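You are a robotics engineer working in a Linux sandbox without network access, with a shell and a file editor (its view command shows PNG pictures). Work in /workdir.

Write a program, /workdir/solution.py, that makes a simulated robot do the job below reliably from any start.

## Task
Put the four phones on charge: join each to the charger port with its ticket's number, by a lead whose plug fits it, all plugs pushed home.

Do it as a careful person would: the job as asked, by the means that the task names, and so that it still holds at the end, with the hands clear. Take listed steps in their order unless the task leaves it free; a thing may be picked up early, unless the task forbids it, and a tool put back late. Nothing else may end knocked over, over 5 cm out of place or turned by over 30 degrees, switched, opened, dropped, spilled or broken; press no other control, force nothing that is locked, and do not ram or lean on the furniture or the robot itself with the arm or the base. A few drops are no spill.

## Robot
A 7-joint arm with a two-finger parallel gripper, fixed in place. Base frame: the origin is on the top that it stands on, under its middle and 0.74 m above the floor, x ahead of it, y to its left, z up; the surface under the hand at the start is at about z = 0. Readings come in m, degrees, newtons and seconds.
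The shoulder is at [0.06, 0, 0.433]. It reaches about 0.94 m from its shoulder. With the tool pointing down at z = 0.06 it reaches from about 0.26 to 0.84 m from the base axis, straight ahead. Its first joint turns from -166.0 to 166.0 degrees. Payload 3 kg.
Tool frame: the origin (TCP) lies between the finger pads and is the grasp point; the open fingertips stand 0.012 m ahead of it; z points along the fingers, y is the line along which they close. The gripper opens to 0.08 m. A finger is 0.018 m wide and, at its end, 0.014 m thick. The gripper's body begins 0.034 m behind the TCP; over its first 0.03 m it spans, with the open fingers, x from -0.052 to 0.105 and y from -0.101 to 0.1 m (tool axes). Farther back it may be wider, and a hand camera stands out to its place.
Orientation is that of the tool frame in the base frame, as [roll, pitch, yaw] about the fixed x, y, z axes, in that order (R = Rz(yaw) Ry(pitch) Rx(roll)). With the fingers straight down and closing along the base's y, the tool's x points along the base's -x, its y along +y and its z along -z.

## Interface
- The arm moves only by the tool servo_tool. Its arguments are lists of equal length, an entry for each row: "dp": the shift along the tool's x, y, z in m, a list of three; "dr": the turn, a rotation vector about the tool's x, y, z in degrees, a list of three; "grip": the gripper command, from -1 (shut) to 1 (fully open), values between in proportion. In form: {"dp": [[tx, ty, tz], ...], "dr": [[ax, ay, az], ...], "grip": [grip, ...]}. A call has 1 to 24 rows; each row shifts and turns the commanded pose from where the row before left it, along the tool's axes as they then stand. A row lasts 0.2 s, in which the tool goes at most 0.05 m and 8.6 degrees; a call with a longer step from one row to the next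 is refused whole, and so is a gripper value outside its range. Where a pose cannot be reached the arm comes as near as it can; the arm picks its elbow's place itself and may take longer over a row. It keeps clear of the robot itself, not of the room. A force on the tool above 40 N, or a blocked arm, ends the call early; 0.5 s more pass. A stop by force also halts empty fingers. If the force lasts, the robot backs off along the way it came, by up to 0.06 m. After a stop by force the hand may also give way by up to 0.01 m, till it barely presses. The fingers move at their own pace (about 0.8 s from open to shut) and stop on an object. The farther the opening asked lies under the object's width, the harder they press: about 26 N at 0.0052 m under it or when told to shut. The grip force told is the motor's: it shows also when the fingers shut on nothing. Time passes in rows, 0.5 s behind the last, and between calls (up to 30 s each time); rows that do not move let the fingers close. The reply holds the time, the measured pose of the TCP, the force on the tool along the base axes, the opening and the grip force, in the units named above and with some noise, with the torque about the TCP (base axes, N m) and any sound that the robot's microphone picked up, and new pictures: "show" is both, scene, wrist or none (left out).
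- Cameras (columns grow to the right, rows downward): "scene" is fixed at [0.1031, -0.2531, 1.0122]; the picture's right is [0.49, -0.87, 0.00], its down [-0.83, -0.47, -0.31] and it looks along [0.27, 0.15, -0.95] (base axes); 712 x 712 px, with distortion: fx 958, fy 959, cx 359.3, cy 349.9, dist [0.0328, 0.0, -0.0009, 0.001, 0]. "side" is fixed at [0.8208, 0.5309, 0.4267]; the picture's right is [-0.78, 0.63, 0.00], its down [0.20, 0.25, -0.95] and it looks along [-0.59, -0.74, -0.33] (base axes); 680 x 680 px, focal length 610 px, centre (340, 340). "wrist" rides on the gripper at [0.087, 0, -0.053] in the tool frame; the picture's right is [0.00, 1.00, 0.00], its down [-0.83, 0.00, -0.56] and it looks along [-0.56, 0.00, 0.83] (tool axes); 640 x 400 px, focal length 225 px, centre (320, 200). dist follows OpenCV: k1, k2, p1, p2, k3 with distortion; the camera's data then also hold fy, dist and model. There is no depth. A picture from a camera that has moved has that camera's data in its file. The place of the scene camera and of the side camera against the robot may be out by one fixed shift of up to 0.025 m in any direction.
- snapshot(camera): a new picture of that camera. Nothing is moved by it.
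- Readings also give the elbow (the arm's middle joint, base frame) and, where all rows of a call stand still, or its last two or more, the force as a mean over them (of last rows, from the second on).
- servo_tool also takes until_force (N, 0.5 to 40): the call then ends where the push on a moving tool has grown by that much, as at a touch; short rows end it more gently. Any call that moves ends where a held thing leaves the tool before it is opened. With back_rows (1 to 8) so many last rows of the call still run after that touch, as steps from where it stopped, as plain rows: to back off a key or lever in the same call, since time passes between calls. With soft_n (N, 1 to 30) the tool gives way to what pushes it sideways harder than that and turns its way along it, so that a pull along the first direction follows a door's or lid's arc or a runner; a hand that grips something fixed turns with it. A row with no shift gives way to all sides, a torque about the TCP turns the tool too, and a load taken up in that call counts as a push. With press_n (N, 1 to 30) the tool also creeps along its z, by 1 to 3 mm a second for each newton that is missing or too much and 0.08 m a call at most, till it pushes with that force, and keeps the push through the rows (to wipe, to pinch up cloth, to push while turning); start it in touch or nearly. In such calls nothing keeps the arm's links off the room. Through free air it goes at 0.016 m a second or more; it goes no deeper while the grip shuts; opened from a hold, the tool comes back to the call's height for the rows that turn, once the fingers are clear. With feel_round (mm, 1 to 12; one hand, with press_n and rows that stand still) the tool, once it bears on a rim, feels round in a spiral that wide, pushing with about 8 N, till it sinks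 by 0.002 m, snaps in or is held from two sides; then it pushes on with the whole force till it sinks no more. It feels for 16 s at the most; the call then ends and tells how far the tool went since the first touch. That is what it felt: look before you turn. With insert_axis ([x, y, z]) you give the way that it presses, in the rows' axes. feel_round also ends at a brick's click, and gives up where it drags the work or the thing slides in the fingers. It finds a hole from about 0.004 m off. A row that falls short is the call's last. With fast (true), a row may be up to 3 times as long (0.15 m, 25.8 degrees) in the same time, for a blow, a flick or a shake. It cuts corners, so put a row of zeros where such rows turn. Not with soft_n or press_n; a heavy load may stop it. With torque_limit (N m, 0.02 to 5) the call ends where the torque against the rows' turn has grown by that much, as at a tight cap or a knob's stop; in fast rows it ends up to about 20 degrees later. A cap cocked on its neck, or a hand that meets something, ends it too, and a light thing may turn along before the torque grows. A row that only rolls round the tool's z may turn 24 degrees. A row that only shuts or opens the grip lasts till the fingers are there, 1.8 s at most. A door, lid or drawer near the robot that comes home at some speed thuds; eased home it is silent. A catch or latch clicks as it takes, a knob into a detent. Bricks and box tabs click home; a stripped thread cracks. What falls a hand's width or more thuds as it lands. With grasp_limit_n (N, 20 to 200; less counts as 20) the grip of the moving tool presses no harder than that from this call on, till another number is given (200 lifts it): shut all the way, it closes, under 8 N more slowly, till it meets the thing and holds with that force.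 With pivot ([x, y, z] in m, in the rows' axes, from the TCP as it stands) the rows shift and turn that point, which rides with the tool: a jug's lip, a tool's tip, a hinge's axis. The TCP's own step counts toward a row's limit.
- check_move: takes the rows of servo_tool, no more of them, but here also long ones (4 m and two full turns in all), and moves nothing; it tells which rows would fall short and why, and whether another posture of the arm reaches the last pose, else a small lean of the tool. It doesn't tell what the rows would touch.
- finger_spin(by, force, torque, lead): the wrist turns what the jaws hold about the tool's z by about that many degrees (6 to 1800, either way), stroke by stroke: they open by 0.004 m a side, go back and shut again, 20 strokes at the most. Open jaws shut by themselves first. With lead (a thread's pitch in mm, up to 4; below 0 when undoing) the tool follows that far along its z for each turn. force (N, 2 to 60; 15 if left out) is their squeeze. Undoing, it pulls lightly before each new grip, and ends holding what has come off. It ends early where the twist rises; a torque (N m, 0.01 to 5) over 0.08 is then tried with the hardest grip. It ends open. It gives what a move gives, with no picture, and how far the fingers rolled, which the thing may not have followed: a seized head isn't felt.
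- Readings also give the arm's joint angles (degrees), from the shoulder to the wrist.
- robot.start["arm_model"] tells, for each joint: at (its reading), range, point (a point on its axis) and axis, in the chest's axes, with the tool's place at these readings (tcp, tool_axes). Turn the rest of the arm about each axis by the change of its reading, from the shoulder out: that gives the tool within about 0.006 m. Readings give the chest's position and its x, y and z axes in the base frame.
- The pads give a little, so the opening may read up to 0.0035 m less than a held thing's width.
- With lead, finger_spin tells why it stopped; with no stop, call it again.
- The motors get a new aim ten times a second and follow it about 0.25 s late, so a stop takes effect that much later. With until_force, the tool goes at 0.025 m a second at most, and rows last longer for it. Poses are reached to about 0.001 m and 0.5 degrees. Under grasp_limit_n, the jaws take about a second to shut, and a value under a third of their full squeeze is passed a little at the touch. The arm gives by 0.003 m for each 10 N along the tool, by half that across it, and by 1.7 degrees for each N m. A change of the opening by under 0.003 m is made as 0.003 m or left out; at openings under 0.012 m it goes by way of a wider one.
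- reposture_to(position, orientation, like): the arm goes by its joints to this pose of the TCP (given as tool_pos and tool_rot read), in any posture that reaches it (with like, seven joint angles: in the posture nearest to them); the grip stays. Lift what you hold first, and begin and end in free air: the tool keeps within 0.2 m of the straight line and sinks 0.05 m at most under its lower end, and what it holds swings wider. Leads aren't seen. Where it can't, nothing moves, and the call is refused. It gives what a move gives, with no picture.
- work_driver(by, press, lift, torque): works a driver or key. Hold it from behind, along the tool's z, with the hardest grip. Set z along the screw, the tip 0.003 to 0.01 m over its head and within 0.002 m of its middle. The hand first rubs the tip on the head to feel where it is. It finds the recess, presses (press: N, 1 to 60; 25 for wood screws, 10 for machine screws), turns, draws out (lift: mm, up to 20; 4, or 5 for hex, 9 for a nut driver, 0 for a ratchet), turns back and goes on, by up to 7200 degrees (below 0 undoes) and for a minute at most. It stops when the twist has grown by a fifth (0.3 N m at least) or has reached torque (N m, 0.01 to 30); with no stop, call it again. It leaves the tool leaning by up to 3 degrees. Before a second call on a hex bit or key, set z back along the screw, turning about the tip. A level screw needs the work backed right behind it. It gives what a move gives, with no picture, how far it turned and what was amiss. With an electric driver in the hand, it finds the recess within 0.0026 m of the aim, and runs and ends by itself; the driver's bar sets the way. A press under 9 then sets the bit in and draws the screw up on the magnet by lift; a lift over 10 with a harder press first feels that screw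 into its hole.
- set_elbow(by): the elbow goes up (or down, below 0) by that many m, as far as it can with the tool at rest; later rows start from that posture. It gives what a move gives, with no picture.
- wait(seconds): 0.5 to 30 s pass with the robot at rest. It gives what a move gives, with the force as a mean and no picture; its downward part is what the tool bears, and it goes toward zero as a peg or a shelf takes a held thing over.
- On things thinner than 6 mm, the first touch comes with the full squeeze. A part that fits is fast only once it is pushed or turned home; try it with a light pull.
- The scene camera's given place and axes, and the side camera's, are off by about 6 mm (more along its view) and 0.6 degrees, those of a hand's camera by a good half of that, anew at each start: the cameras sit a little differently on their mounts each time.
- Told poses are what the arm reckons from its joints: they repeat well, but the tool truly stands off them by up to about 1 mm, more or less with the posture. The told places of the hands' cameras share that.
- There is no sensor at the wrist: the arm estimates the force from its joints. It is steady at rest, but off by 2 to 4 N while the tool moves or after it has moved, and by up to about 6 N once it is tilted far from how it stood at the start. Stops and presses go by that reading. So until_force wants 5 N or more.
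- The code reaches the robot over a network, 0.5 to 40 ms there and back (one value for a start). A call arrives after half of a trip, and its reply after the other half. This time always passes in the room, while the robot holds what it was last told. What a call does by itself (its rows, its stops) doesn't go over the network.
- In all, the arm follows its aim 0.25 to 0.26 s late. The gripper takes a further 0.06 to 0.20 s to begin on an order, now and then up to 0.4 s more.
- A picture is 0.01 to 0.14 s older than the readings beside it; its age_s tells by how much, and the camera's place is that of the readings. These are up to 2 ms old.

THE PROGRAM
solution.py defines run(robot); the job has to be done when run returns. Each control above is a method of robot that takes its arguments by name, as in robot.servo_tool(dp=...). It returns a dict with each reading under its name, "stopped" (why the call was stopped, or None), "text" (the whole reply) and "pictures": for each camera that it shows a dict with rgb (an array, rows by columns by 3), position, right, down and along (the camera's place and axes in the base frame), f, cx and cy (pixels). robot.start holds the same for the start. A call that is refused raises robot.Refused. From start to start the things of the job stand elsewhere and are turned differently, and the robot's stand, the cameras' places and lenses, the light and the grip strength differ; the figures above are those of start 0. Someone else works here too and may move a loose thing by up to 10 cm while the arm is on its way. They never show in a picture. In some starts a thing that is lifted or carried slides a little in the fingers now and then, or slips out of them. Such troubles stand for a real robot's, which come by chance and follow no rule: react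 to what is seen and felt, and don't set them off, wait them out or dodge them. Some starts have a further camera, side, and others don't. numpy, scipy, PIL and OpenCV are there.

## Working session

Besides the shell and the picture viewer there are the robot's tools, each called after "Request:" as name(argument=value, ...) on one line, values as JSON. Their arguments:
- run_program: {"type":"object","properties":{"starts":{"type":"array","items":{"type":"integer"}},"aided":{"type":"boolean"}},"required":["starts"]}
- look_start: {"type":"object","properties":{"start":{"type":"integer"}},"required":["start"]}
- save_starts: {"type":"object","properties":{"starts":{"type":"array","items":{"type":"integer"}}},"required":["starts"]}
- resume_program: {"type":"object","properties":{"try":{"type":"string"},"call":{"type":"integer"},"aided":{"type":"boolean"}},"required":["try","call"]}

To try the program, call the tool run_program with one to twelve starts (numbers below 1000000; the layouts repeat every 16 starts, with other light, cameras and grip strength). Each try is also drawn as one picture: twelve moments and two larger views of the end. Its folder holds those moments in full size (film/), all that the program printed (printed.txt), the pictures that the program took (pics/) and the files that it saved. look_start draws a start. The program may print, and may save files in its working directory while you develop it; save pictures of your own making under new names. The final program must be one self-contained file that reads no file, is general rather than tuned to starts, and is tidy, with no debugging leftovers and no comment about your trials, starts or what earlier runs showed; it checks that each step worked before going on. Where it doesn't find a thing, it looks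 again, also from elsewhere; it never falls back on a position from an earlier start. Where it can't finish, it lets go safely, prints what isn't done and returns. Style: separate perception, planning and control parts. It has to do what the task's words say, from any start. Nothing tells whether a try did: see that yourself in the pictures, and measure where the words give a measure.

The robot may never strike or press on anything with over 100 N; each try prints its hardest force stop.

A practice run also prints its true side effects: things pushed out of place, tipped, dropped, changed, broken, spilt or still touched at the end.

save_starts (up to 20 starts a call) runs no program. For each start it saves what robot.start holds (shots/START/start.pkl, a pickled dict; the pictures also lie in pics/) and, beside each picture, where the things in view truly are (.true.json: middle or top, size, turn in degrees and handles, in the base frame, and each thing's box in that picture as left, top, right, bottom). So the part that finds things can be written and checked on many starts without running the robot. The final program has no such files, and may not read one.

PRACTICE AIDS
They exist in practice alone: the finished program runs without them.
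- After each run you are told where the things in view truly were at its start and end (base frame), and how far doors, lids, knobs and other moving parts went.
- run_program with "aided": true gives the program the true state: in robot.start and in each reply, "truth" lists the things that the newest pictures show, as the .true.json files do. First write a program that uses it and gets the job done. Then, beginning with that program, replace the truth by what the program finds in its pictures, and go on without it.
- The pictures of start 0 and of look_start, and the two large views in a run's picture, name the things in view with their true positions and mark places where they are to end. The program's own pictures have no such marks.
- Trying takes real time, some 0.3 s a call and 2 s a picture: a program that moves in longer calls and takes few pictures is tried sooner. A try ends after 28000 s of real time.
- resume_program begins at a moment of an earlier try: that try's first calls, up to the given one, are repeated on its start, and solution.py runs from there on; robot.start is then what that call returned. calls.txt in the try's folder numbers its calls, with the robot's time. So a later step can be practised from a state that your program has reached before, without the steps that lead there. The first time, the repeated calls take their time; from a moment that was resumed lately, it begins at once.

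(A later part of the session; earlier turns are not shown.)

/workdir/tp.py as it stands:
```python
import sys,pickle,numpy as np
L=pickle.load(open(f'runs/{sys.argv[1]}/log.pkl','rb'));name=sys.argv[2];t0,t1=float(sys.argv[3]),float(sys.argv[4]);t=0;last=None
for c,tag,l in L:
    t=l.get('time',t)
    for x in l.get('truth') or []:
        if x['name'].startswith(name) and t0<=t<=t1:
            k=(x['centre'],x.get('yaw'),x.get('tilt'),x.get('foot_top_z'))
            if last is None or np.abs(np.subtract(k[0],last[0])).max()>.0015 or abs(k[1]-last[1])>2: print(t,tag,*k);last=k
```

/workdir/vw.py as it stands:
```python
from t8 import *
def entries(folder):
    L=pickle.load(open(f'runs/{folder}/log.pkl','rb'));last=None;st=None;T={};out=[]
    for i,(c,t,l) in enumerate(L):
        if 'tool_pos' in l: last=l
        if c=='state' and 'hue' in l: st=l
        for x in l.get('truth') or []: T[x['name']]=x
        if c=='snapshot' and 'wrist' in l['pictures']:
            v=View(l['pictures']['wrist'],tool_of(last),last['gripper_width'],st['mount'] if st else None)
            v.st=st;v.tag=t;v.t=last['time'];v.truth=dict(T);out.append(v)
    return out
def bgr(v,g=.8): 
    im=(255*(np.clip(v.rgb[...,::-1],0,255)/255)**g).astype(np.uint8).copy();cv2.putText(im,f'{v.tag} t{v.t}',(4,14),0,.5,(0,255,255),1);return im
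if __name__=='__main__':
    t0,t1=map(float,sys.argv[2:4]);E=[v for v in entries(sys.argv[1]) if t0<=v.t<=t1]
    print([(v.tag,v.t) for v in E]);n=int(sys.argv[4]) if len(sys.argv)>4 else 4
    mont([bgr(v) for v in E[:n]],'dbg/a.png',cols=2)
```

Request:
run_program(starts=[85,77,65,64,66,68], aided=true)

```text
start 85: the program ran to its end; ended at 394 s after 315 calls; force stops 0; side effects: none; picture: runs/018_start85/film.png
truly, at the start (base frame, m): black charging lead middle [0.558, 0.118, 0.003]; black wide plug middle [0.584, -0.002, 0.004], turned -155.0 degrees; black round plug middle [0.635, 0.02, 0.004], turned -154.0 degrees; white charging lead middle [0.526, 0.15, 0.003]; white wide plug middle [0.438, 0.068, 0.004], turned 152.0 degrees; white flat plug middle [0.488, 0.031, 0.004], turned 146.0 degrees; grey charging lead middle [0.287, 0.101, 0.002]; grey wide plug middle [0.313, -0.018, 0.004], turned 178.0 degrees; grey round plug middle [0.257, -0.022, 0.004], turned 179.0 degrees; orange charging lead middle [0.275, 0.161, 0.003]; orange wide plug middle [0.3, 0.042, 0.004], turned -175.0 degrees; orange flat plug middle [0.245, 0.042, 0.004], turned 178.0 degrees; blue customer phone middle [0.558, -0.121, 0.035], turned 180.0 degrees; red customer phone middle [0.322, -0.121, 0.035], turned 180.0 degrees; black customer phone middle [0.637, -0.134, 0.035], turned 180.0 degrees; white customer phone middle [0.243, -0.134, 0.035], turned 180.0 degrees
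truly, at the end (base frame, m): black charging lead middle [0.534, 0.057, 0.016]; black wide plug middle [0.491, -0.054, 0.039], turned 180.0 degrees; black round plug middle [0.558, -0.056, 0.035], turned 180.0 degrees; white charging lead middle [0.507, 0.042, 0.02]; white wide plug middle [0.423, -0.053, 0.039], turned -180.0 degrees; white flat plug middle [0.637, -0.053, 0.035], turned -180.0 degrees; grey charging lead middle [0.356, 0.063, 0.016]; grey wide plug middle [0.389, -0.053, 0.039], turned -180.0 degrees; grey round plug middle [0.322, -0.056, 0.035], turned 180.0 degrees; orange charging lead middle [0.35, 0.055, 0.02]; orange wide plug middle [0.457, -0.053, 0.039], turned -180.0 degrees; orange flat plug middle [0.243, -0.052, 0.035], turned -180.0 degrees; black customer phone middle [0.637, -0.134, 0.035], turned 180.0 degrees; blue customer phone middle [0.558, -0.121, 0.035], turned -180.0 degrees; red customer phone middle [0.322, -0.121, 0.035], turned 180.0 degrees
All four phones are joined to their ports.

start 77: the program ran to its end; ended at 565 s after 434 calls; force stops 0; side effects: none; picture: runs/018_start77/film.png
truly, at the start (base frame, m): black charging lead middle [0.637, 0.441, 0.0]; black wide plug middle [0.602, 0.323, 0.004], turned 176.0 degrees; black round plug middle [0.658, 0.317, 0.004], turned 176.0 degrees; white charging lead middle [0.489, 0.313, 0.002]; white wide plug middle [0.516, 0.193, 0.004], turned -154.0 degrees; white flat plug middle [0.565, 0.219, 0.004], turned -154.0 degrees; grey charging lead middle [0.449, 0.357, 0.003]; grey wide plug middle [0.442, 0.235, 0.004], turned 166.0 degrees; grey round plug middle [0.386, 0.247, 0.004], turned 165.0 degrees; orange charging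 lead middle [0.123, 0.293, 0.002]; orange wide plug middle [0.216, 0.212, 0.004], turned -144.0 degrees; orange flat plug middle [0.169, 0.18, 0.004], turned -144.0 degrees
truly, at the end (base frame, m): black charging lead middle [0.524, 0.263, 0.016]; black wide plug middle [0.491, 0.147, 0.039], turned 180.0 degrees; black round plug middle [0.558, 0.144, 0.035], turned 180.0 degrees; white charging lead middle [0.529, 0.255, 0.019]; white wide plug middle [0.423, 0.147, 0.039], turned -180.0 degrees; white flat plug middle [0.637, 0.147, 0.035], turned -180.0 degrees; grey charging lead middle [0.363, 0.26, 0.011]; grey wide plug middle [0.389, 0.147, 0.038], turned 179.0 degrees; grey round plug middle [0.322, 0.145, 0.035], turned 180.0 degrees; orange charging lead middle [0.349, 0.254, 0.019]; orange wide plug middle [0.457, 0.147, 0.039], turned 180.0 degrees; orange flat plug middle [0.243, 0.147, 0.035], turned 180.0 degrees; black customer phone middle [0.637, 0.066, 0.035], turned 180.0 degrees; blue customer phone middle [0.558, 0.079, 0.035], turned 180.0 degrees; red customer phone middle [0.322, 0.079, 0.035], turned 180.0 degrees
All four phones are joined to their ports.

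start 65: the program ran to its end; ended at 433 s after 341 calls; force stops 2, the hardest at 40 N; side effects: none; picture: runs/018_start65/film.png
truly, at the start (base frame, m): black charging lead middle [0.578, 0.412, 0.002]; black wide plug middle [0.573, 0.289, 0.004], turned -169.0 degrees; black round plug middle [0.629, 0.298, 0.004], turned -169.0 degrees; white charging lead middle [0.415, 0.368, 0.004]; white wide plug middle [0.444, 0.245, 0.005], turned -158.0 degrees; white flat plug middle [0.488, 0.275, 0.004], turned -155.0 degrees; grey charging lead middle [0.418, 0.305, 0.002]; grey wide plug middle [0.392, 0.186, 0.004], turned 154.0 degrees; grey round plug middle [0.339, 0.206, 0.004], turned 157.0 degrees; orange charging lead middle [0.229, 0.306, 0.002]; orange wide plug middle [0.222, 0.183, 0.004], turned 164.0 degrees; orange flat plug middle [0.168, 0.2, 0.004], turned 164.0 degrees; red customer phone middle [0.322, 0.079, 0.035], turned 180.0 degrees; white customer phone middle [0.243, 0.066, 0.035], turned 180.0 degrees
truly, at the end (base frame, m): black charging lead middle [0.508, 0.262, 0.017]; black wide plug middle [0.491, 0.147, 0.039], turned -180.0 degrees; black round plug middle [0.558, 0.144, 0.035], turned 180.0 degrees; white charging lead middle [0.528, 0.254, 0.018]; white wide plug middle [0.423, 0.147, 0.039], turned 180.0 degrees; white flat plug middle [0.637, 0.147, 0.035], turned -180.0 degrees; grey charging lead middle [0.358, 0.263, 0.014]; grey wide plug middle [0.389, 0.147, 0.039], turned -180.0 degrees; grey round plug middle [0.322, 0.144, 0.035], turned 180.0 degrees; orange charging lead middle [0.351, 0.255, 0.019]; orange wide plug middle [0.457, 0.147, 0.039], turned -180.0 degrees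; orange flat plug middle [0.243, 0.147, 0.035], turned 180.0 degrees; black customer phone middle [0.637, 0.066, 0.035], turned -180.0 degrees; blue customer phone middle [0.558, 0.079, 0.035], turned -180.0 degrees; red customer phone middle [0.322, 0.079, 0.035], turned 180.0 degrees
All four phones are joined to their ports.

start 64: the program ran to its end; ended at 655 s after 534 calls; force stops 2, the hardest at 40 N; side effects: none; picture: runs/018_start64/film.png
truly, at the start (base frame, m): black charging lead middle [0.655, -0.286, 0.002]; black wide plug middle [0.534, -0.306, 0.004], turned 112.0 degrees; black round plug middle [0.553, -0.359, 0.004], turned 112.0 degrees; white charging lead middle [0.533, -0.089, 0.003]; white wide plug middle [0.467, -0.193, 0.004], turned 159.0 degrees; white flat plug middle [0.52, -0.21, 0.004], turned 159.0 degrees; grey charging lead middle [0.528, -0.054, 0.003]; grey wide plug middle [0.434, -0.148, 0.005], turned 122.0 degrees; grey round plug middle [0.416, -0.084, 0.004], turned 130.0 degrees; orange charging lead middle [0.289, 0.096, 0.002]; orange wide plug middle [0.265, -0.024, 0.004], turned 155.0 degrees; orange flat plug middle [0.214, 0.001, 0.004], turned 155.0 degrees; red customer phone middle [0.213, -0.172, 0.035], turned 135.0 degrees; blue customer phone middle [0.38, -0.339, 0.035], turned 135.0 degrees
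truly, at the end (base frame, m): black charging lead middle [0.478, -0.176, 0.018]; black wide plug middle [0.38, -0.244, 0.039], turned 135.0 degrees; black round plug middle [0.426, -0.293, 0.035], turned 135.0 degrees; white charging lead middle [0.453, -0.182, 0.019]; white wide plug middle [0.332, -0.195, 0.039], turned 137.0 degrees; white flat plug middle [0.484, -0.346, 0.035], turned 135.0 degrees; grey charging lead middle [0.363, -0.074, 0.039]; grey wide plug middle [0.308, -0.172, 0.039], turned -46.0 degrees; grey round plug middle [0.259, -0.126, 0.035], turned 137.0 degrees; orange charging lead middle [0.358, -0.069, 0.019]; orange wide plug middle [0.356, -0.219, 0.039], turned 135.0 degrees; orange flat plug middle [0.206, -0.068, 0.035], turned 135.0 degrees; black customer phone middle [0.426, -0.404, 0.035], turned 135.0 degrees; blue customer phone middle [0.38, -0.339, 0.035], turned 135.0 degrees; red customer phone middle [0.213, -0.172, 0.035], turned 135.0 degrees
All four phones are joined to their ports.

start 66: the program ran to its end; ended at 383 s after 296 calls; force stops 0; side effects: none; picture: runs/018_start66/film.png
truly, at the start (base frame, m): black charging lead middle [0.661, -0.332, 0.002]; black wide plug middle [0.538, -0.338, 0.004], turned 106.0 degrees; black round plug middle [0.551, -0.392, 0.004], turned 106.0 degrees; white charging lead middle [0.547, -0.267, 0.002]; white wide plug middle [0.434, -0.314, 0.004], turned 126.0 degrees; white flat plug middle [0.468, -0.358, 0.004], turned 126.0 degrees; grey charging lead middle [0.479, -0.164, 0.002]; grey wide plug middle [0.376, -0.232, 0.004], turned 110.0 degrees; grey round plug middle [0.354, -0.18, 0.004], turned 110.0 degrees; orange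 charging lead middle [0.398, -0.01, 0.002]; orange wide plug middle [0.294, -0.075, 0.004], turned 109.0 degrees; orange flat plug middle [0.277, -0.021, 0.004], turned 109.0 degrees; blue customer phone middle [0.344, -0.445, 0.035], turned 135.0 degrees; red customer phone middle [0.177, -0.278, 0.035], turned 135.0 degrees; black customer phone middle [0.391, -0.51, 0.035], turned 135.0 degrees
truly, at the end (base frame, m): black charging lead middle [0.443, -0.284, 0.017]; black wide plug middle [0.345, -0.35, 0.039], turned 135.0 degrees; black round plug middle [0.39, -0.399, 0.035], turned 135.0 degrees; white charging lead middle [0.447, -0.299, 0.018]; white wide plug middle [0.297, -0.301, 0.039], turned 135.0 degrees; white flat plug middle [0.449, -0.452, 0.035], turned 135.0 degrees; grey charging lead middle [0.345, -0.188, 0.017]; grey wide plug middle [0.272, -0.277, 0.039], turned 135.0 degrees; grey round plug middle [0.223, -0.232, 0.035], turned 135.0 degrees; orange charging lead middle [0.316, -0.169, 0.019]; orange wide plug middle [0.321, -0.325, 0.039], turned 135.0 degrees; orange flat plug middle [0.17, -0.173, 0.035], turned 135.0 degrees; black customer phone middle [0.391, -0.51, 0.035], turned 135.0 degrees; blue customer phone middle [0.344, -0.445, 0.035], turned 135.0 degrees; red customer phone middle [0.177, -0.278, 0.035], turned 135.0 degrees
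All four phones are joined to their ports.

start 68: the program ran to its end; ended at 354 s after 288 calls; force stops 0; side effects: none; picture: runs/018_start68/film.png
truly, at the start (base frame, m): black charging lead middle [0.697, 0.353, 0.002]; black wide plug middle [0.662, 0.235, 0.004], turned 176.0 degrees; black round plug middle [0.717, 0.229, 0.004], turned 176.0 degrees; white charging lead middle [0.508, 0.368, 0.002]; white wide plug middle [0.481, 0.248, 0.004], turned -179.0 degrees; white flat plug middle [0.537, 0.25, 0.004], turned -179.0 degrees; grey charging lead middle [0.324, 0.321, 0.002]; grey wide plug middle [0.371, 0.207, 0.004], turned -171.0 degrees; grey round plug middle [0.316, 0.196, 0.004], turned -171.0 degrees; orange charging lead middle [0.194, 0.396, 0.002]; orange wide plug middle [0.256, 0.29, 0.004], turned -163.0 degrees; orange flat plug middle [0.202, 0.274, 0.004], turned -163.0 degrees; blue customer phone middle [0.558, 0.079, 0.035], turned 180.0 degrees; red customer phone middle [0.322, 0.079, 0.035], turned 180.0 degrees; black customer phone middle [0.637, 0.066, 0.035], turned 180.0 degrees; white customer phone middle [0.243, 0.066, 0.035], turned 180.0 degrees
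truly, at the end (base frame, m): black charging lead middle [0.513, 0.263, 0.018]; black wide plug middle [0.491, 0.146, 0.039], turned -180.0 degrees; black round plug middle [0.558, 0.144, 0.035], turned 180.0 degrees; white charging lead middle [0.528, 0.254, 0.017]; white wide plug middle [0.423, 0.147, 0.038], turned -180.0 degrees; white flat plug middle [0.637, 0.147, 0.035], turned 180.0 degrees; grey charging lead middle [0.365, 0.263, 0.017]; grey wide plug middle [0.389, 0.147, 0.039], turned -180.0 degrees; grey round plug middle [0.323, 0.144, 0.035], turned 180.0 degrees; orange charging lead middle [0.347, 0.255, 0.019]; orange wide plug middle [0.457, 0.147, 0.039], turned -180.0 degrees; orange flat plug middle [0.243, 0.147, 0.035], turned 180.0 degrees; black customer phone middle [0.637, 0.066, 0.035], turned 180.0 degrees; blue customer phone middle [0.558, 0.079, 0.035], turned 180.0 degrees; red customer phone middle [0.322, 0.079, 0.035], turned 180.0 degrees
All four phones are joined to their ports.
```

```bash
cd /workdir; python3 sm.py 018_start85 018_start77 018_start65 018_start64 018_start66 018_start68
```

```text
== 018_start85
 untwist roll_for [phone 2] = -22.0000
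30 t20 wide[14, -6]: (0.4368, 0.0689 -118,q0.97) take[8,h-118,at -16]=0.0010 in=True
57 t61 wide[11, -4]: (0.3125, -0.0178 -92,q0.93) take[8,h-92,at -16]=0.0008 in=True
84 t95 wide[11, -12]: (0.3, 0.0429 -89,q0.98) take[8,h-89,at -16]=0.0012 in=True untwist
112 t133 round[11, -4]: (0.2557, -0.0188 -90,q0.92) take[20,h-104,at -17]=0.0008 in=True untwist
150 t173 flat[11, -12]: (0.2459, 0.0397 -122,q0.99) take[8,h-122,at -16]=0.0009 in=True
174 t209 flat[11, -12]: out in=True untwist
200 t248 flat[14, -6]: PARK(round,[7, -5]) (0.6326, 0.0233 -64,q0.98) take[8,h-64,at -16]=0.0011 LAY_DOWN
217 t276 flat[14, -6]: (0.4885, 0.0261 -126,q0.97) take[8,h-126,at -16]=0.0010 in=True
244 t307 wide[7, -5]: (0.6039, -0.0264 -97,q0.75) take[8,h-97,at -34]=0.0001 in=True
277 t354 round[7, -5]: (0.6591, 0.0494 -71,q0.97) take[8,h-71,at -16]=0.0011 in=True review=True
== 018_start77
 roll_for [phone 2] = -22.0000
29 t19 wide[11, -4]: PARK(round,[11, -4]) (0.3861, 0.2498 -105,q0.96) take[8,h-105,at -16]=0.0009 LAY_DOWN
46 t47 wide[11, -4]: (0.4419, 0.2355 -106,q0.97) take[8,h-106,at -16]=0.0010 in=True
73 t75 round[11, -4]: (0.3472, 0.208 -89,q0.95) take[8,h-89,at -16]=0.0007 in=True
100 t112 wide[14, -6]: (0.515, 0.1939 -64,q0.98) take[8,h-64,at -16]=0.0009 in=True
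127 t150 wide[8, -5]: (0.602, 0.3236 -94,q0.98) take[8,h-94,at -16]=0.0005 in=True
154 t186 wide[11, -13]: (0.2156, 0.2124 -54,q0.98) take[8,h-96,at -24M]=None
166 t211 wide[11, -13]: (0.2062, 0.2003 -80,q0.98) take[20,h-108,at -17]=0.0034 !!SLIP(179) LAY_DOWN
186 t236 wide[11, -13]: untwist (0.2112, 0.1905 -72,q0.98) FLATTEN
199 t260 wide[11, -13]: untwist (0.2107, 0.1903 -73,q0.98) !!SLIP(210) take[32,h-101,at -19]=None
213 t283 wide[11, -13]: (0.1987, 0.1885 -67,q0.98) TOW take[6,h-90,along 8]=0.0000
235 t304 round[8, -5]: PARK(flat,[14, -6]) (0.5648, 0.2188 -64,q0.97) take[8,h-64,at -16]=0.0008 LAY_DOWN
252 t328 round[8, -5]: (0.6565, 0.3161 -34,q0.97) take[8,h-34,at -16]=0.0011 in=True
279 t360 flat[11, -13]: (0.17, 0.1783 -88,q0.98) TOW take[6,h-94,along 8]=-0.0003
296 t390 flat[11, -13]: (0.2446, 0.2246 -90,q0.98) take[8,h-90,at -16]=0.0012 in=True
320 t423 flat[11, -13]: out in=True untwist
344 t454 flat[14, -6]: (0.6046, 0.2224 -66,q0.97) take[8,h-66,at -16]=0.0009 in=True
368 t488 wide[11, -13]: (0.304, 0.2235 -153,q0.93) take[8,h-153,at -16]=None
379 t503 wide[11, -13]: (0.3032, 0.2211 -157,q0.92) take[8,h-157,at -24M]=0.0004 LAY_DOWN
396 t527 wide[11, -13]: (0.3639, 0.1985 -109,q0.98) take[8,h-109,at -16]=0.0010 in=True review=True
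== 018_start65
 roll_for [phone 2] = -22.0000
29 t19 wide[11, -4]: (0.391, 0.1866 -116,q0.98) !!FORCE(37 touch_mat) take[20,h-116,at -17]=0.0012 in=True
56 t57 round[11, -4]: (0.3395, 0.2096 -112,q0.94) take[8,h-112,at -16]=0.0009 in=True
83 t94 wide[14, -6]: (0.4468, 0.2538 -59,q0.97) take[8,h-59,at -16]=0.0011 in=True
110 t133 wide[11, -13]: (0.2209, 0.1836 -106,q0.98) take[8,h-120,at -16]=0.0009 in=True
137 t175 flat[11, -13]: (0.1694, 0.1988 -138,q0.98) !!FORCE(144 touch_mat) take[32,h-110,at -37M]=None
149 t197 flat[11, -13]: (0.1771, 0.1927 -138,q0.99) TOW take[6,h-119,along 6]=0.0009
171 t217 flat[11, -13]: (0.2988, 0.1949 -101,q0.98) take[8,h-101,at -16]=0.0011 in=True
195 t248 flat[11, -13]: out in=True untwist
217 t276 wide[8, -4]: PARK(flat,[14, -6]) (0.4899, 0.2719 -64,q0.98) take[8,h-64,at -16]=0.0011 LAY_DOWN
234 t304 wide[8, -4]: (0.5726, 0.2901 -79,q0.96) TOW take[6,h-77,along 10]=0.0000
251 t323 flat[14, -6]: (0.6105, 0.2195 -13,q0.98) take[20,h-27,at -17]=0.0017 in=True
279 t357 wide[8, -4]: (0.5458, 0.2657 -50,q0.99) take[8,h-50,at -16]=0.0008 in=True
303 t393 round[8, -4]: (0.6274, 0.3007 -62,q0.98) take[8,h-62,at -16]=0.0007 in=True review=True
== 018_start64
 roll_for [phone 2] = -22.0000
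29 t17 wide[14, -6]: (0.4677, -0.1934 -111,q0.98) take[8,h-111,at -16]=0.0009 in=True
61 t62 wide[7, -4]: (0.5342, -0.3072 -158,q0.98) take[8,h-158,at -16]=0.0009 in=True
88 t98 wide[11, -4]: PARK(round,[11, -4]) (0.4186, -0.0831 -140,q0.96) TOW
94 t108 wide[11, -4]: PARK(round,[11, -4]) (0.4187, -0.0829 -140,q0.96) TOW
100 t113 wide[11, -4]: (0.409, -0.127 -130,q0.87) TOW take[6,h-150,along 30]=0.0000
123 t136 wide[11, -4]: (0.395, -0.1136 -133,q0.85) TOW take[6,h-139,along 10]=0.0001
143 t158 wide[11, -4]: (0.4148, -0.061 -173,q0.93) take[8,h159,at -16]=0.0011 in=True
173 t193 round[11, -4]: (0.4013, -0.0193 87,q0.84) take[8,h87,at -34]=0.0000 in=False LAY_DOWN
231 t274 round[11, -4]: (0.331, -0.0395 179,q0.79) TOW take[6,h142,along 22]=0.0000
251 t295 round[11, -4]: (0.4082, -0.064 -168,q0.66) take[8,h-154,at -5M]=None
266 t311 round[11, -4]: (0.5874, -0.1712 -46,q0.94) take[8,h-32,at 7M]=0.0001 LAY_DOWN
292 t344 round[11, -4]: untwist (0.4272, -0.0027 -139,q0.67) TOW take[6,h-171,along 10]=0.0001
310 t365 wide[10, -12]: (0.2655, -0.0242 -115,q0.99) !!FORCE(318 touch_mat) take[8,h-115,at -16]=0.0014 in=True
338 t398 flat[10, -12]: (0.2162, -0.0045 177,q0.99) !!FORCE(346 touch_mat) take[32,h177,at -19]=0.0008 in=True
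362 t437 flat[10, -12]: out in=True untwist
384 t468 flat[14, -6]: (0.5017, -0.1476 -41,q0.96) take[8,h-41,at -16]=0.0013 in=True
415 t516 round[7, -4]: (0.5444, -0.332 -81,q0.98) take[8,h-95,at -16]=0.0011 in=True
439 t554 round[11, -4]: (0.3993, -0.0024 -125,q0.68) take[8,h-125,at -16]=None
453 t569 round[11, -4]: (0.3996, -0.002 -125,q0.69) take[8,h-125,at -34]=None
464 t581 round[11, -4]: (0.399, -0.0022 -125,q0.68) take[8,h-125,at -24M]=None
474 t592 round[11, -4]: untwist (0.3994, -0.0023 -125,q0.70) TOW take[6,h-160,along 10]=0.0000
492 t614 round[11, -4]: (0.3973, 0.0684 -177,q0.93) take[8,h-177,at -16]=0.0011 in=True review=True
== 018_start66
 roll_for [phone 2] = -38.0000
35 t29 wide[7, -5]: (0.5387, -0.3373 -164,q0.98) take[8,h-164,at -34]=0.0000 in=True
62 t62 wide[11, -4]: PARK(round,[11, -4]) (0.3578, -0.1782 -160,q0.97) take[8,h-160,at -16]=0.0009 LAY_DOWN
79 t87 wide[11, -4]: (0.3767, -0.231 -160,q0.98) take[8,h-160,at -16]=0.0008 in=True
106 t117 wide[14, -6]: (0.4354, -0.3125 -144,q0.97) take[8,h-144,at -16]=0.0009 in=True
133 t154 round[7, -5]: (0.5468, -0.3903 -77,q0.98) take[8,h-77,at -16]=0.0010 in=True
160 t195 wide[10, -12]: (0.2952, -0.0736 -161,q0.99) take[8,h-161,at -16]=0.0010 in=True
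187 t234 flat[10, -12]: (0.2763, -0.0243 155,q0.98) take[8,h155,at -16]=0.0007 in=True
211 t277 flat[10, -12]: out in=True untwist
233 t306 round[11, -4]: (0.3206, -0.1698 -140,q0.96) take[8,h-140,at -16]=0.0010 in=True
257 t342 flat[14, -6]: untwist (0.4676, -0.3607 -136,q0.97) take[8,h-136,at -16]=0.0011 in=True review=True
== 018_start68
 roll_for [phone 2] = -22.0000
29 t18 wide[11, -4]: (0.3721, 0.2083 -80,q0.97) take[20,h-80,at -17]=0.0009 in=True
57 t55 wide[14, -6]: (0.4823, 0.2499 -89,q0.97) take[8,h-89,at -16]=0.0009 in=True
88 t94 wide[10, -11]: (0.2573, 0.2914 -73,q0.98) take[8,h-73,at -16]=0.0011 in=True
119 t136 flat[10, -11]: (0.2079, 0.2713 -139,q0.98) take[20,h-139,at -17]=0.0009 roll -3.0 in=True
144 t175 flat[10, -11]: out in=True untwist
170 t208 round[11, -4]: (0.3161, 0.1987 -78,q0.92) take[8,h-78,at -16]=0.0006 in=True
197 t244 flat[14, -6]: (0.5386, 0.2502 -87,q0.96) take[8,h-87,at -16]=0.0011 in=True
226 t282 wide[8, -5]: (0.6629, 0.2356 -94,q0.97) take[8,h-94,at -16]=0.0010 in=True
250 t316 round[8, -5]: (0.7159, 0.2301 -53,q0.98) take[8,h-53,at -16]=0.0012 in=True review=True
```

View /workdir/runs/018_start64/film.png

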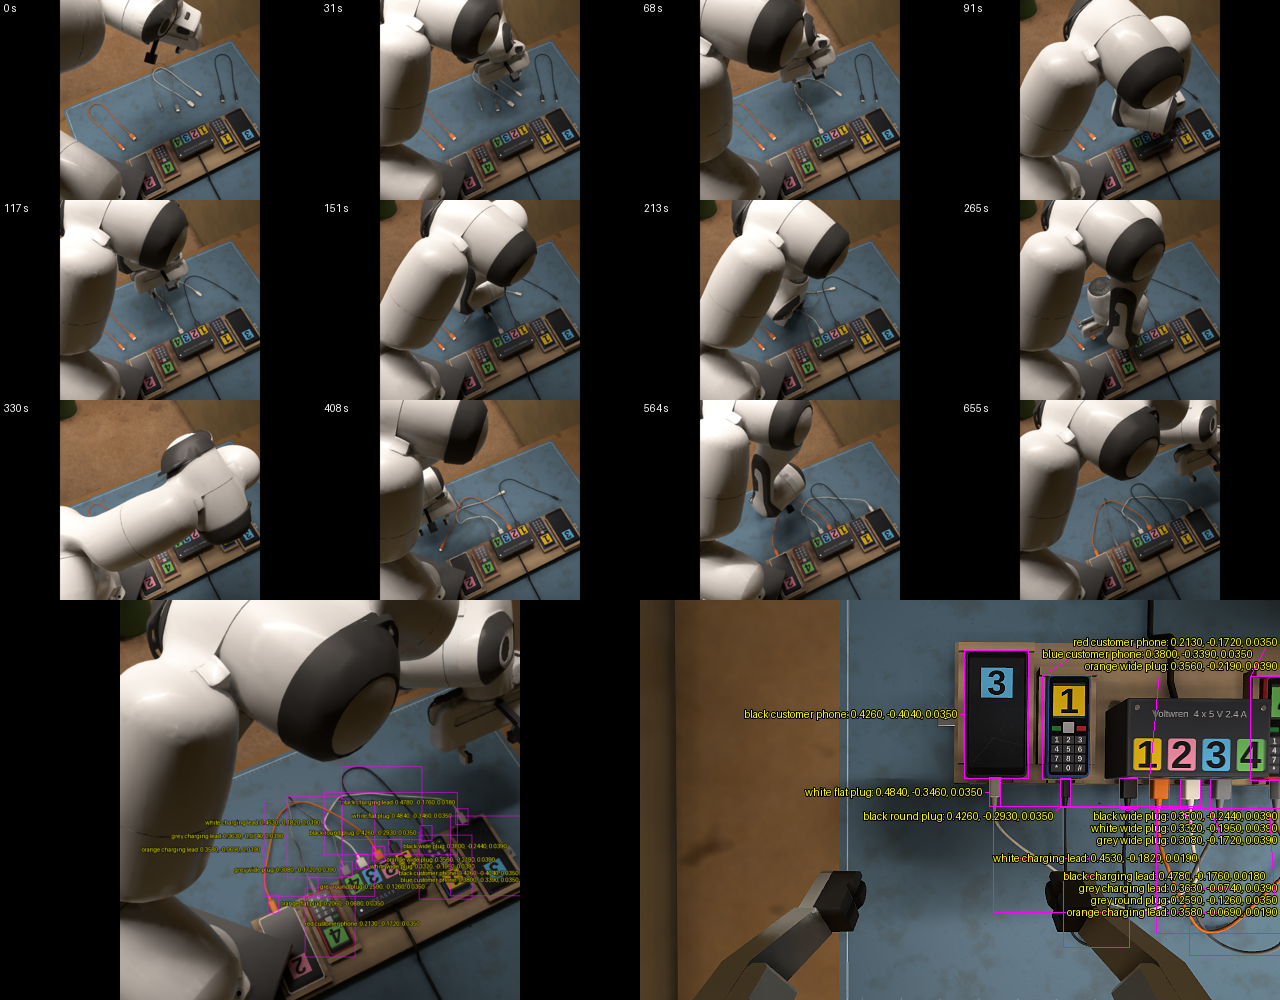

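```bash
cd /workdir; awk '/>> advance.*call 154 /,/>> advance.*call 235 /' runs/018_start77/log.txt | cut -c1-230 | head -120
```

```text
>> advance [End(wide,[11, -13])] call 154 t 186.2
## threats [('End(flat,[14, -6])', []), ('End(round,[8, -5])', [('End(flat,[14, -6])', np.float64(0.8))]), ('End(wide,[11, -13])', []), ('End(flat,[11, -13])', [('End(wide,[11, -13])', np.float64(0.18))])]
156 find t 195.1 [0.2152, 0.2656, 0.0974] [-179.9, -33.9, -90.2] F [1.8, -0.3, 0.6] w 0.0801  
157 find snapshot
<< find  = [mat,Plug(wide,[0.2156, 0.2124, 0.004],-54,q0.98)]
159 take t 201.4 [0.2092, 0.2234, 0.043] [-180.0, -7.8, -96.1] F [1.5, 0.1, 2.0] w 0.0378  
160 touch_mat t 202.3 [0.2086, 0.2232, 0.0191] [-180.0, -7.8, -96.1] F [0.0, -0.8, 0.8] w 0.0378  
161 touch_mat t 205.1 [0.2089, 0.2234, 0.0135] [-179.9, -8.3, -96.1] F [1.8, -0.2, 1.4] w 0.0378  stopped in row 11: the force on the tool changed by as much as was ask
<< touch_mat  = 0.0004
162 take t 205.8 [0.2089, 0.2234, 0.0135] [-179.9, -8.3, -96.1] F [1.8, -0.4, 1.8] w 0.0378  
163 take t 207.1 [0.2089, 0.2234, 0.0141] [-179.9, -8.3, -96.1] F [2.9, 0.2, 1.7] w 0.0042  
164 take t 208.2 [0.2089, 0.2234, 0.014] [-179.9, -8.3, -96.1] F [2.8, 0.1, 0.1] w 0.0372  
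166 take t 211.0 [0.2083, 0.2233, 0.2097] [-179.9, -8.3, -96.0] F [-0.8, -1.9, 1.5] w 0.0372  
<< take [End(wide,[11, -13]),Grip(lean 8,h-96,at -24M,cost 9.4),0.0005] = None
>> advance [End(wide,[11, -13])] call 166 t 211.0
## threats [('End(flat,[14, -6])', []), ('End(round,[8, -5])', [('End(flat,[14, -6])', np.float64(0.8))]), ('End(wide,[11, -13])', []), ('End(flat,[11, -13])', [('End(wide,[11, -13])', np.float64(0.21))])]
168 find t 212.8 [0.2159, 0.2648, 0.0968] [179.8, -33.9, -90.4] F [-1.5, -1.5, 0.4] w 0.0801  
169 find snapshot
<< find  = [mat,Plug(wide,[0.2062, 0.2003, 0.004],-80,q0.98)]
174 take t 219.6 [0.2068, 0.2065, 0.0445] [179.9, -19.9, -108.5] F [-0.7, -0.6, 0.9] w 0.0336  
175 touch_mat t 220.5 [0.2077, 0.2057, 0.0207] [179.9, -19.9, -108.5] F [0.5, 0.3, 2.8] w 0.0336  
176 touch_mat t 224.0 [0.2072, 0.206, 0.0145] [179.9, -19.9, -108.4] F [1.6, 0.7, 0.5] w 0.0336  stopped in row 15: the force on the tool changed by as much as was ask
<< touch_mat  = 0.0001
177 take t 224.7 [0.2074, 0.2061, 0.0154] [179.9, -19.8, -108.4] F [0.0, -1.1, 0.3] w 0.0336  
178 take t 226.0 [0.2085, 0.2073, 0.0179] [-179.6, -20.1, -108.5] F [3.3, 0.3, 10.7] w 0.0148  
<< take [End(wide,[11, -13]),Grip(lean 20,h-108,at -17,cost 3.0),0.0010] = 0.0034
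179 advance t 226.8 [0.2086, 0.2109, 0.0356] [-179.8, -20.1, -108.5] F [2.7, -0.1, -0.2] w 0.0  stopped in row 3: the held thing left the tool; the commanded pose is 
>> lay_down [End(wide,[11, -13]),P[11.3, -0.0, 18.7]] call 179 t 226.8
181 lay_down t 228.4 [0.2918, 0.2342, 0.0602] [179.9, -20.1, -90.2] F [0.2, -0.6, 1.1] w 0.0  
182 touch_mat t 229.5 [0.2913, 0.2184, 0.0228] [-179.9, -20.0, -90.4] F [1.5, -0.3, 1.8] w 0.0  
183 touch_mat t 233.4 [0.2911, 0.2189, 0.0142] [-179.9, -20.0, -90.4] F [1.1, 0.5, 1.8] w 0.0  stopped in row 17: the force on the tool changed by as much as was ask
<< touch_mat  = -0.0022
184 lay_down t 234.3 [0.2911, 0.2189, 0.0142] [180.0, -20.0, -90.4] F [0.9, -0.1, 2.5] w 0.0101  
186 lay_down t 236.2 [0.2912, 0.2181, 0.2105] [-179.9, -19.8, -90.4] F [-0.3, 0.5, -1.4] w 0.0101  
>> advance [End(wide,[11, -13])] call 186 t 236.2
## threats [('End(flat,[14, -6])', []), ('End(round,[8, -5])', [('End(flat,[14, -6])', np.float64(0.8))]), ('End(wide,[11, -13])', []), ('End(flat,[11, -13])', [])]
187 untwist t 238.7 [0.4794, 0.2366, 0.2599] [179.8, -10.0, -90.1] F [-0.1, -0.2, 0.3] w 0.0101  
<< untwist  = None
189 find t 241.1 [0.2919, 0.2653, 0.0965] [-179.6, -33.9, -90.6] F [0.3, -1.8, 1.6] w 0.0801  
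190 find snapshot
192 find t 244.3 [0.2104, 0.242, 0.0975] [179.9, -34.0, -90.3] F [-0.9, -0.8, 2.1] w 0.0801  
193 find snapshot
<< find  = [mat,Plug(wide,[0.2112, 0.1905, 0.004],-72,q0.98)]
>> flatten [End(wide,[11, -13]),Plug(wide,[0.2112, 0.1905, 0.004],-72,q0.98)] call 193 t 244.3
195 flatten t 252.9 [0.205, 0.1888, 0.0334] [179.7, -0.1, -12.1] F [-0.6, 0.7, 2.8] w 0.0  
196 flatten t 256.8 [0.2044, 0.1888, 0.0206] [179.7, -0.1, -12.2] F [-0.3, 1.4, 1.5] w 0.0  stopped in row 16: the force on the tool changed by as much as was ask
197 flatten t 257.5 [0.2044, 0.1888, 0.0206] [179.7, -0.1, -12.2] F [-0.3, 1.3, 1.3] w 0.0  
199 flatten t 260.0 [0.2048, 0.1886, 0.2099] [-179.9, 0.1, -12.1] F [-1.0, 1.3, 1.1] w 0.0  
<< flatten  = True
>> advance [End(wide,[11, -13])] call 199 t 260.0
## threats [('End(flat,[14, -6])', []), ('End(round,[8, -5])', [('End(flat,[14, -6])', np.float64(0.8))]), ('End(wide,[11, -13])', []), ('End(flat,[11, -13])', [('End(wide,[11, -13])', np.float64(0.02))])]
200 untwist t 263.6 [0.4795, 0.236, 0.2601] [-179.9, -10.2, -90.1] F [0.1, 0.0, 0.8] w 0.0  
<< untwist  = None
202 find t 266.1 [0.2111, 0.2439, 0.0976] [180.0, -33.8, -90.4] F [-0.2, -0.3, 1.5] w 0.0801  
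203 find snapshot
<< find  = [mat,Plug(wide,[0.2107, 0.1903, 0.004],-73,q0.98)]
206 take t 272.9 [0.2115, 0.1987, 0.0446] [179.7, -32.1, -100.8] F [0.1, -0.1, -0.5] w 0.0339  
207 touch_mat t 274.5 [0.2119, 0.1987, 0.0217] [179.7, -32.0, -100.7] F [0.5, 1.4, 2.7] w 0.0339  
208 touch_mat t 277.5 [0.2118, 0.1987, 0.0149] [179.8, -31.9, -100.7] F [1.5, 0.0, 1.4] w 0.0339  stopped in row 12: the force on the tool changed by as much as was ask
<< touch_mat  = -0.0000
209 take t 278.2 [0.2119, 0.1991, 0.0163] [179.8, -31.9, -100.7] F [0.6, 0.2, 1.3] w 0.0339  
210 take t 279.8 [0.2131, 0.203, 0.0204] [-179.8, -31.4, -100.9] F [-0.6, 1.0, 2.3] w 0.0  stopped in row 1: the held thing left the tool; the commanded pose is 
211 take t 280.9 [0.2128, 0.2025, 0.0198] [-179.9, -31.5, -100.9] F [-0.3, 0.5, 0.9] w 0.033  
213 take t 282.8 [0.2116, 0.201, 0.214] [-179.8, -31.2, -100.9] F [-0.3, 0.6, 1.0] w 0.033  
<< take [End(wide,[11, -13]),Grip(lean 32,h-101,at -19,cost 3.6),0.0010] = None
>> advance [End(wide,[11, -13])] call 213 t 282.8
## threats [('End(flat,[14, -6])', []), ('End(round,[8, -5])', [('End(flat,[14, -6])', np.float64(0.8))]), ('End(wide,[11, -13])', []), ('End(flat,[11, -13])', [('End(wide,[11, -13])', np.float64(0.01))])]
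215 find t 284.4 [0.2118, 0.2435, 0.0982] [-179.9, -34.1, -90.1] F [0.7, -0.2, 0.9] w 0.0798  
216 find snapshot
<< find  = [mat,Plug(wide,[0.1987, 0.1885, 0.004],-67,q0.98)]
>> tow [End(wide,[11, -13]),Plug(wide,[0.1987, 0.1885, 0.004],-67,q0.98)] call 221 t 284.4
223 tow t 289.9 [0.1805, 0.2736, 0.0979] [-179.9, -34.0, -90.6] F [0.4, -0.7, 1.2] w 0.0798  
224 tow snapshot
226 take t 292.2 [0.1768, 0.2415, 0.043] [-179.8, -6.1, -90.4] F [2.2, -1.0, 1.9] w 0.0216  
227 touch_mat t 293.1 [0.1769, 0.2402, 0.0197] [179.7, -5.7, -90.3] F [1.0, -0.4, 1.1] w 0.0216  
228 touch_mat t 295.9 [0.177, 0.2411, 0.0129] [179.7, -5.7, -90.3] F [0.5, 1.3, 1.8] w 0.0216  stopped in row 11: the force on the tool changed by as much as was ask
<< touch_mat  = 0.0000
229 take t 296.6 [0.177, 0.241, 0.0129] [179.7, -5.7, -90.3] F [0.5, 1.2, 1.6] w 0.0216  
230 take t 297.7 [0.1769, 0.241, 0.0129] [179.7, -5.7, -90.3] F [0.5, 1.1, 1.2] w 0.0022  
<< take [End(wide,[11, -13]),Grip(lean 6,h-90,along 8,cost 1.8),0.0005] = 0.0000
232 tow t 301.1 [0.2837, 0.2485, 0.019] [179.9, -5.7, -90.3] F [0.7, -1.8, 2.6] w 0.0022  
233 tow t 302.2 [0.2836, 0.2484, 0.019] [179.9, -5.7, -90.4] F [0.9, -1.7, 2.3] w 0.0162  
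235 tow t 304.2 [0.2829, 0.2484, 0.2103] [180.0, -5.6, -90.3] F [-0.4, 1.7, 2.4] w 0.0162  
>> advance [End(round,[8, -5])] call 235 t 304.2
```

```bash
cd /workdir; python3 tp.py 018_start64 'grey round' 90 620 | awk 'NR%2==1' | head -90; cat vw2.py
```

```text
91.0 plug_in [0.416, -0.084, 0.004] 130.0 90 [0.0, 0.009]
134.1 tow [0.374, -0.121, 0.005] -84.0 84 [-0.003, 0.014]
137.7 find [0.418, -0.039, 0.022] -161.0 16 [-0.001, 0.046]
144.7 tow [0.384, -0.054, 0.022] -154.0 20 [-0.002, 0.045]
147.8 touch_mat [0.356, -0.053, 0.004] -106.0 90 [-0.002, 0.011]
155.0 tow [0.429, -0.066, 0.006] -110.0 81 [-0.003, 0.016]
157.8 tow [0.452, -0.043, 0.008] -130.0 91 [0.003, 0.012]
175.5 advance [0.451, -0.041, 0.009] -133.0 71 [-0.005, 0.022]
179.7 carry [0.407, -0.02, 0.007] -179.0 76 [-0.004, 0.018]
184.0 plug_in [0.401, -0.016, 0.006] 179.0 83 [-0.002, 0.014]
216.2 advance [0.399, -0.031, 0.046] 178.0 82 [0.037, 0.054]
222.9 carry [0.304, -0.083, 0.055] -46.0 82 [0.046, 0.063]
225.3 plug_in [0.278, -0.114, 0.037] -46.0 82 [0.028, 0.045]
228.7 plug_in [0.272, -0.115, 0.036] -46.0 81 [0.028, 0.045]
231.2 plug_in [0.271, -0.115, 0.035] -46.0 81 [0.026, 0.044]
233.8 plug_in [0.271, -0.114, 0.036] -46.0 80 [0.027, 0.045]
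236.3 plug_in [0.271, -0.115, 0.036] -47.0 80 [0.026, 0.045]
238.8 plug_in [0.272, -0.115, 0.035] -47.0 79 [0.025, 0.045]
241.7 plug_in [0.271, -0.115, 0.035] -47.0 79 [0.025, 0.045]
244.2 plug_in [0.272, -0.115, 0.034] -47.0 78 [0.024, 0.044]
246.9 plug_in [0.271, -0.116, 0.036] -46.0 80 [0.026, 0.045]
249.3 plug_in [0.27, -0.115, 0.034] -47.0 79 [0.024, 0.043]
251.6 plug_in [0.271, -0.115, 0.037] -47.0 80 [0.027, 0.046]
254.0 plug_in [0.27, -0.114, 0.036] -47.0 79 [0.026, 0.045]
256.3 plug_in [0.271, -0.115, 0.038] -47.0 79 [0.028, 0.047]
262.4 plug_in [0.271, -0.116, 0.036] -46.0 83 [0.028, 0.044]
265.0 plug_in [0.287, -0.099, 0.035] -47.0 83 [0.027, 0.043]
267.7 touch_mat [0.338, -0.061, 0.013] -46.0 83 [0.005, 0.021]
271.6 lay_down [0.329, -0.053, 0.007] -71.0 92 [0.0, 0.014]
291.7 tow [0.316, -0.041, 0.005] -21.0 88 [-0.002, 0.012]
294.6 tow [0.363, 0.005, 0.122] 137.0 23 [0.099, 0.146]
299.8 find [0.405, -0.062, 0.02] -144.0 32 [-0.003, 0.042]
303.7 touch_mat [0.344, -0.147, 0.005] -2.0 90 [-0.001, 0.011]
311.3 take [0.383, -0.089, 0.107] -149.0 14 [0.083, 0.13]
315.7 find [0.447, -0.003, 0.057] -49.0 20 [0.033, 0.08]
332.3 take [0.585, -0.174, 0.006] 57.0 82 [-0.002, 0.014]
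336.6 lay_down [0.437, 0.025, 0.052] -23.0 82 [0.044, 0.06]
340.5 touch_mat [0.432, 0.011, 0.008] -23.0 82 [0.001, 0.016]
343.5 lay_down [0.426, -0.003, 0.006] -47.0 79 [-0.003, 0.015]
362.9 tow [0.392, 0.011, 0.006] -26.0 78 [-0.003, 0.015]
381.8 carry [0.396, 0.001, 0.005] -35.0 84 [-0.001, 0.012]
611.1 tow [0.365, 0.019, 0.009] 3.0 75 [-0.002, 0.02]
613.9 tow [0.394, 0.069, 0.005] 92.0 90 [-0.001, 0.011]
from vw import *
f=sys.argv[1];ts=list(map(float,sys.argv[2:]));E=entries(f)
mont([cv2.resize(bgr(min(E,key=lambda v:abs(v.t-t))),None,fx=.8,fy=.8,interpolation=cv2.INTER_AREA) for t in ts],'dbg/a.png',cols=3)
```

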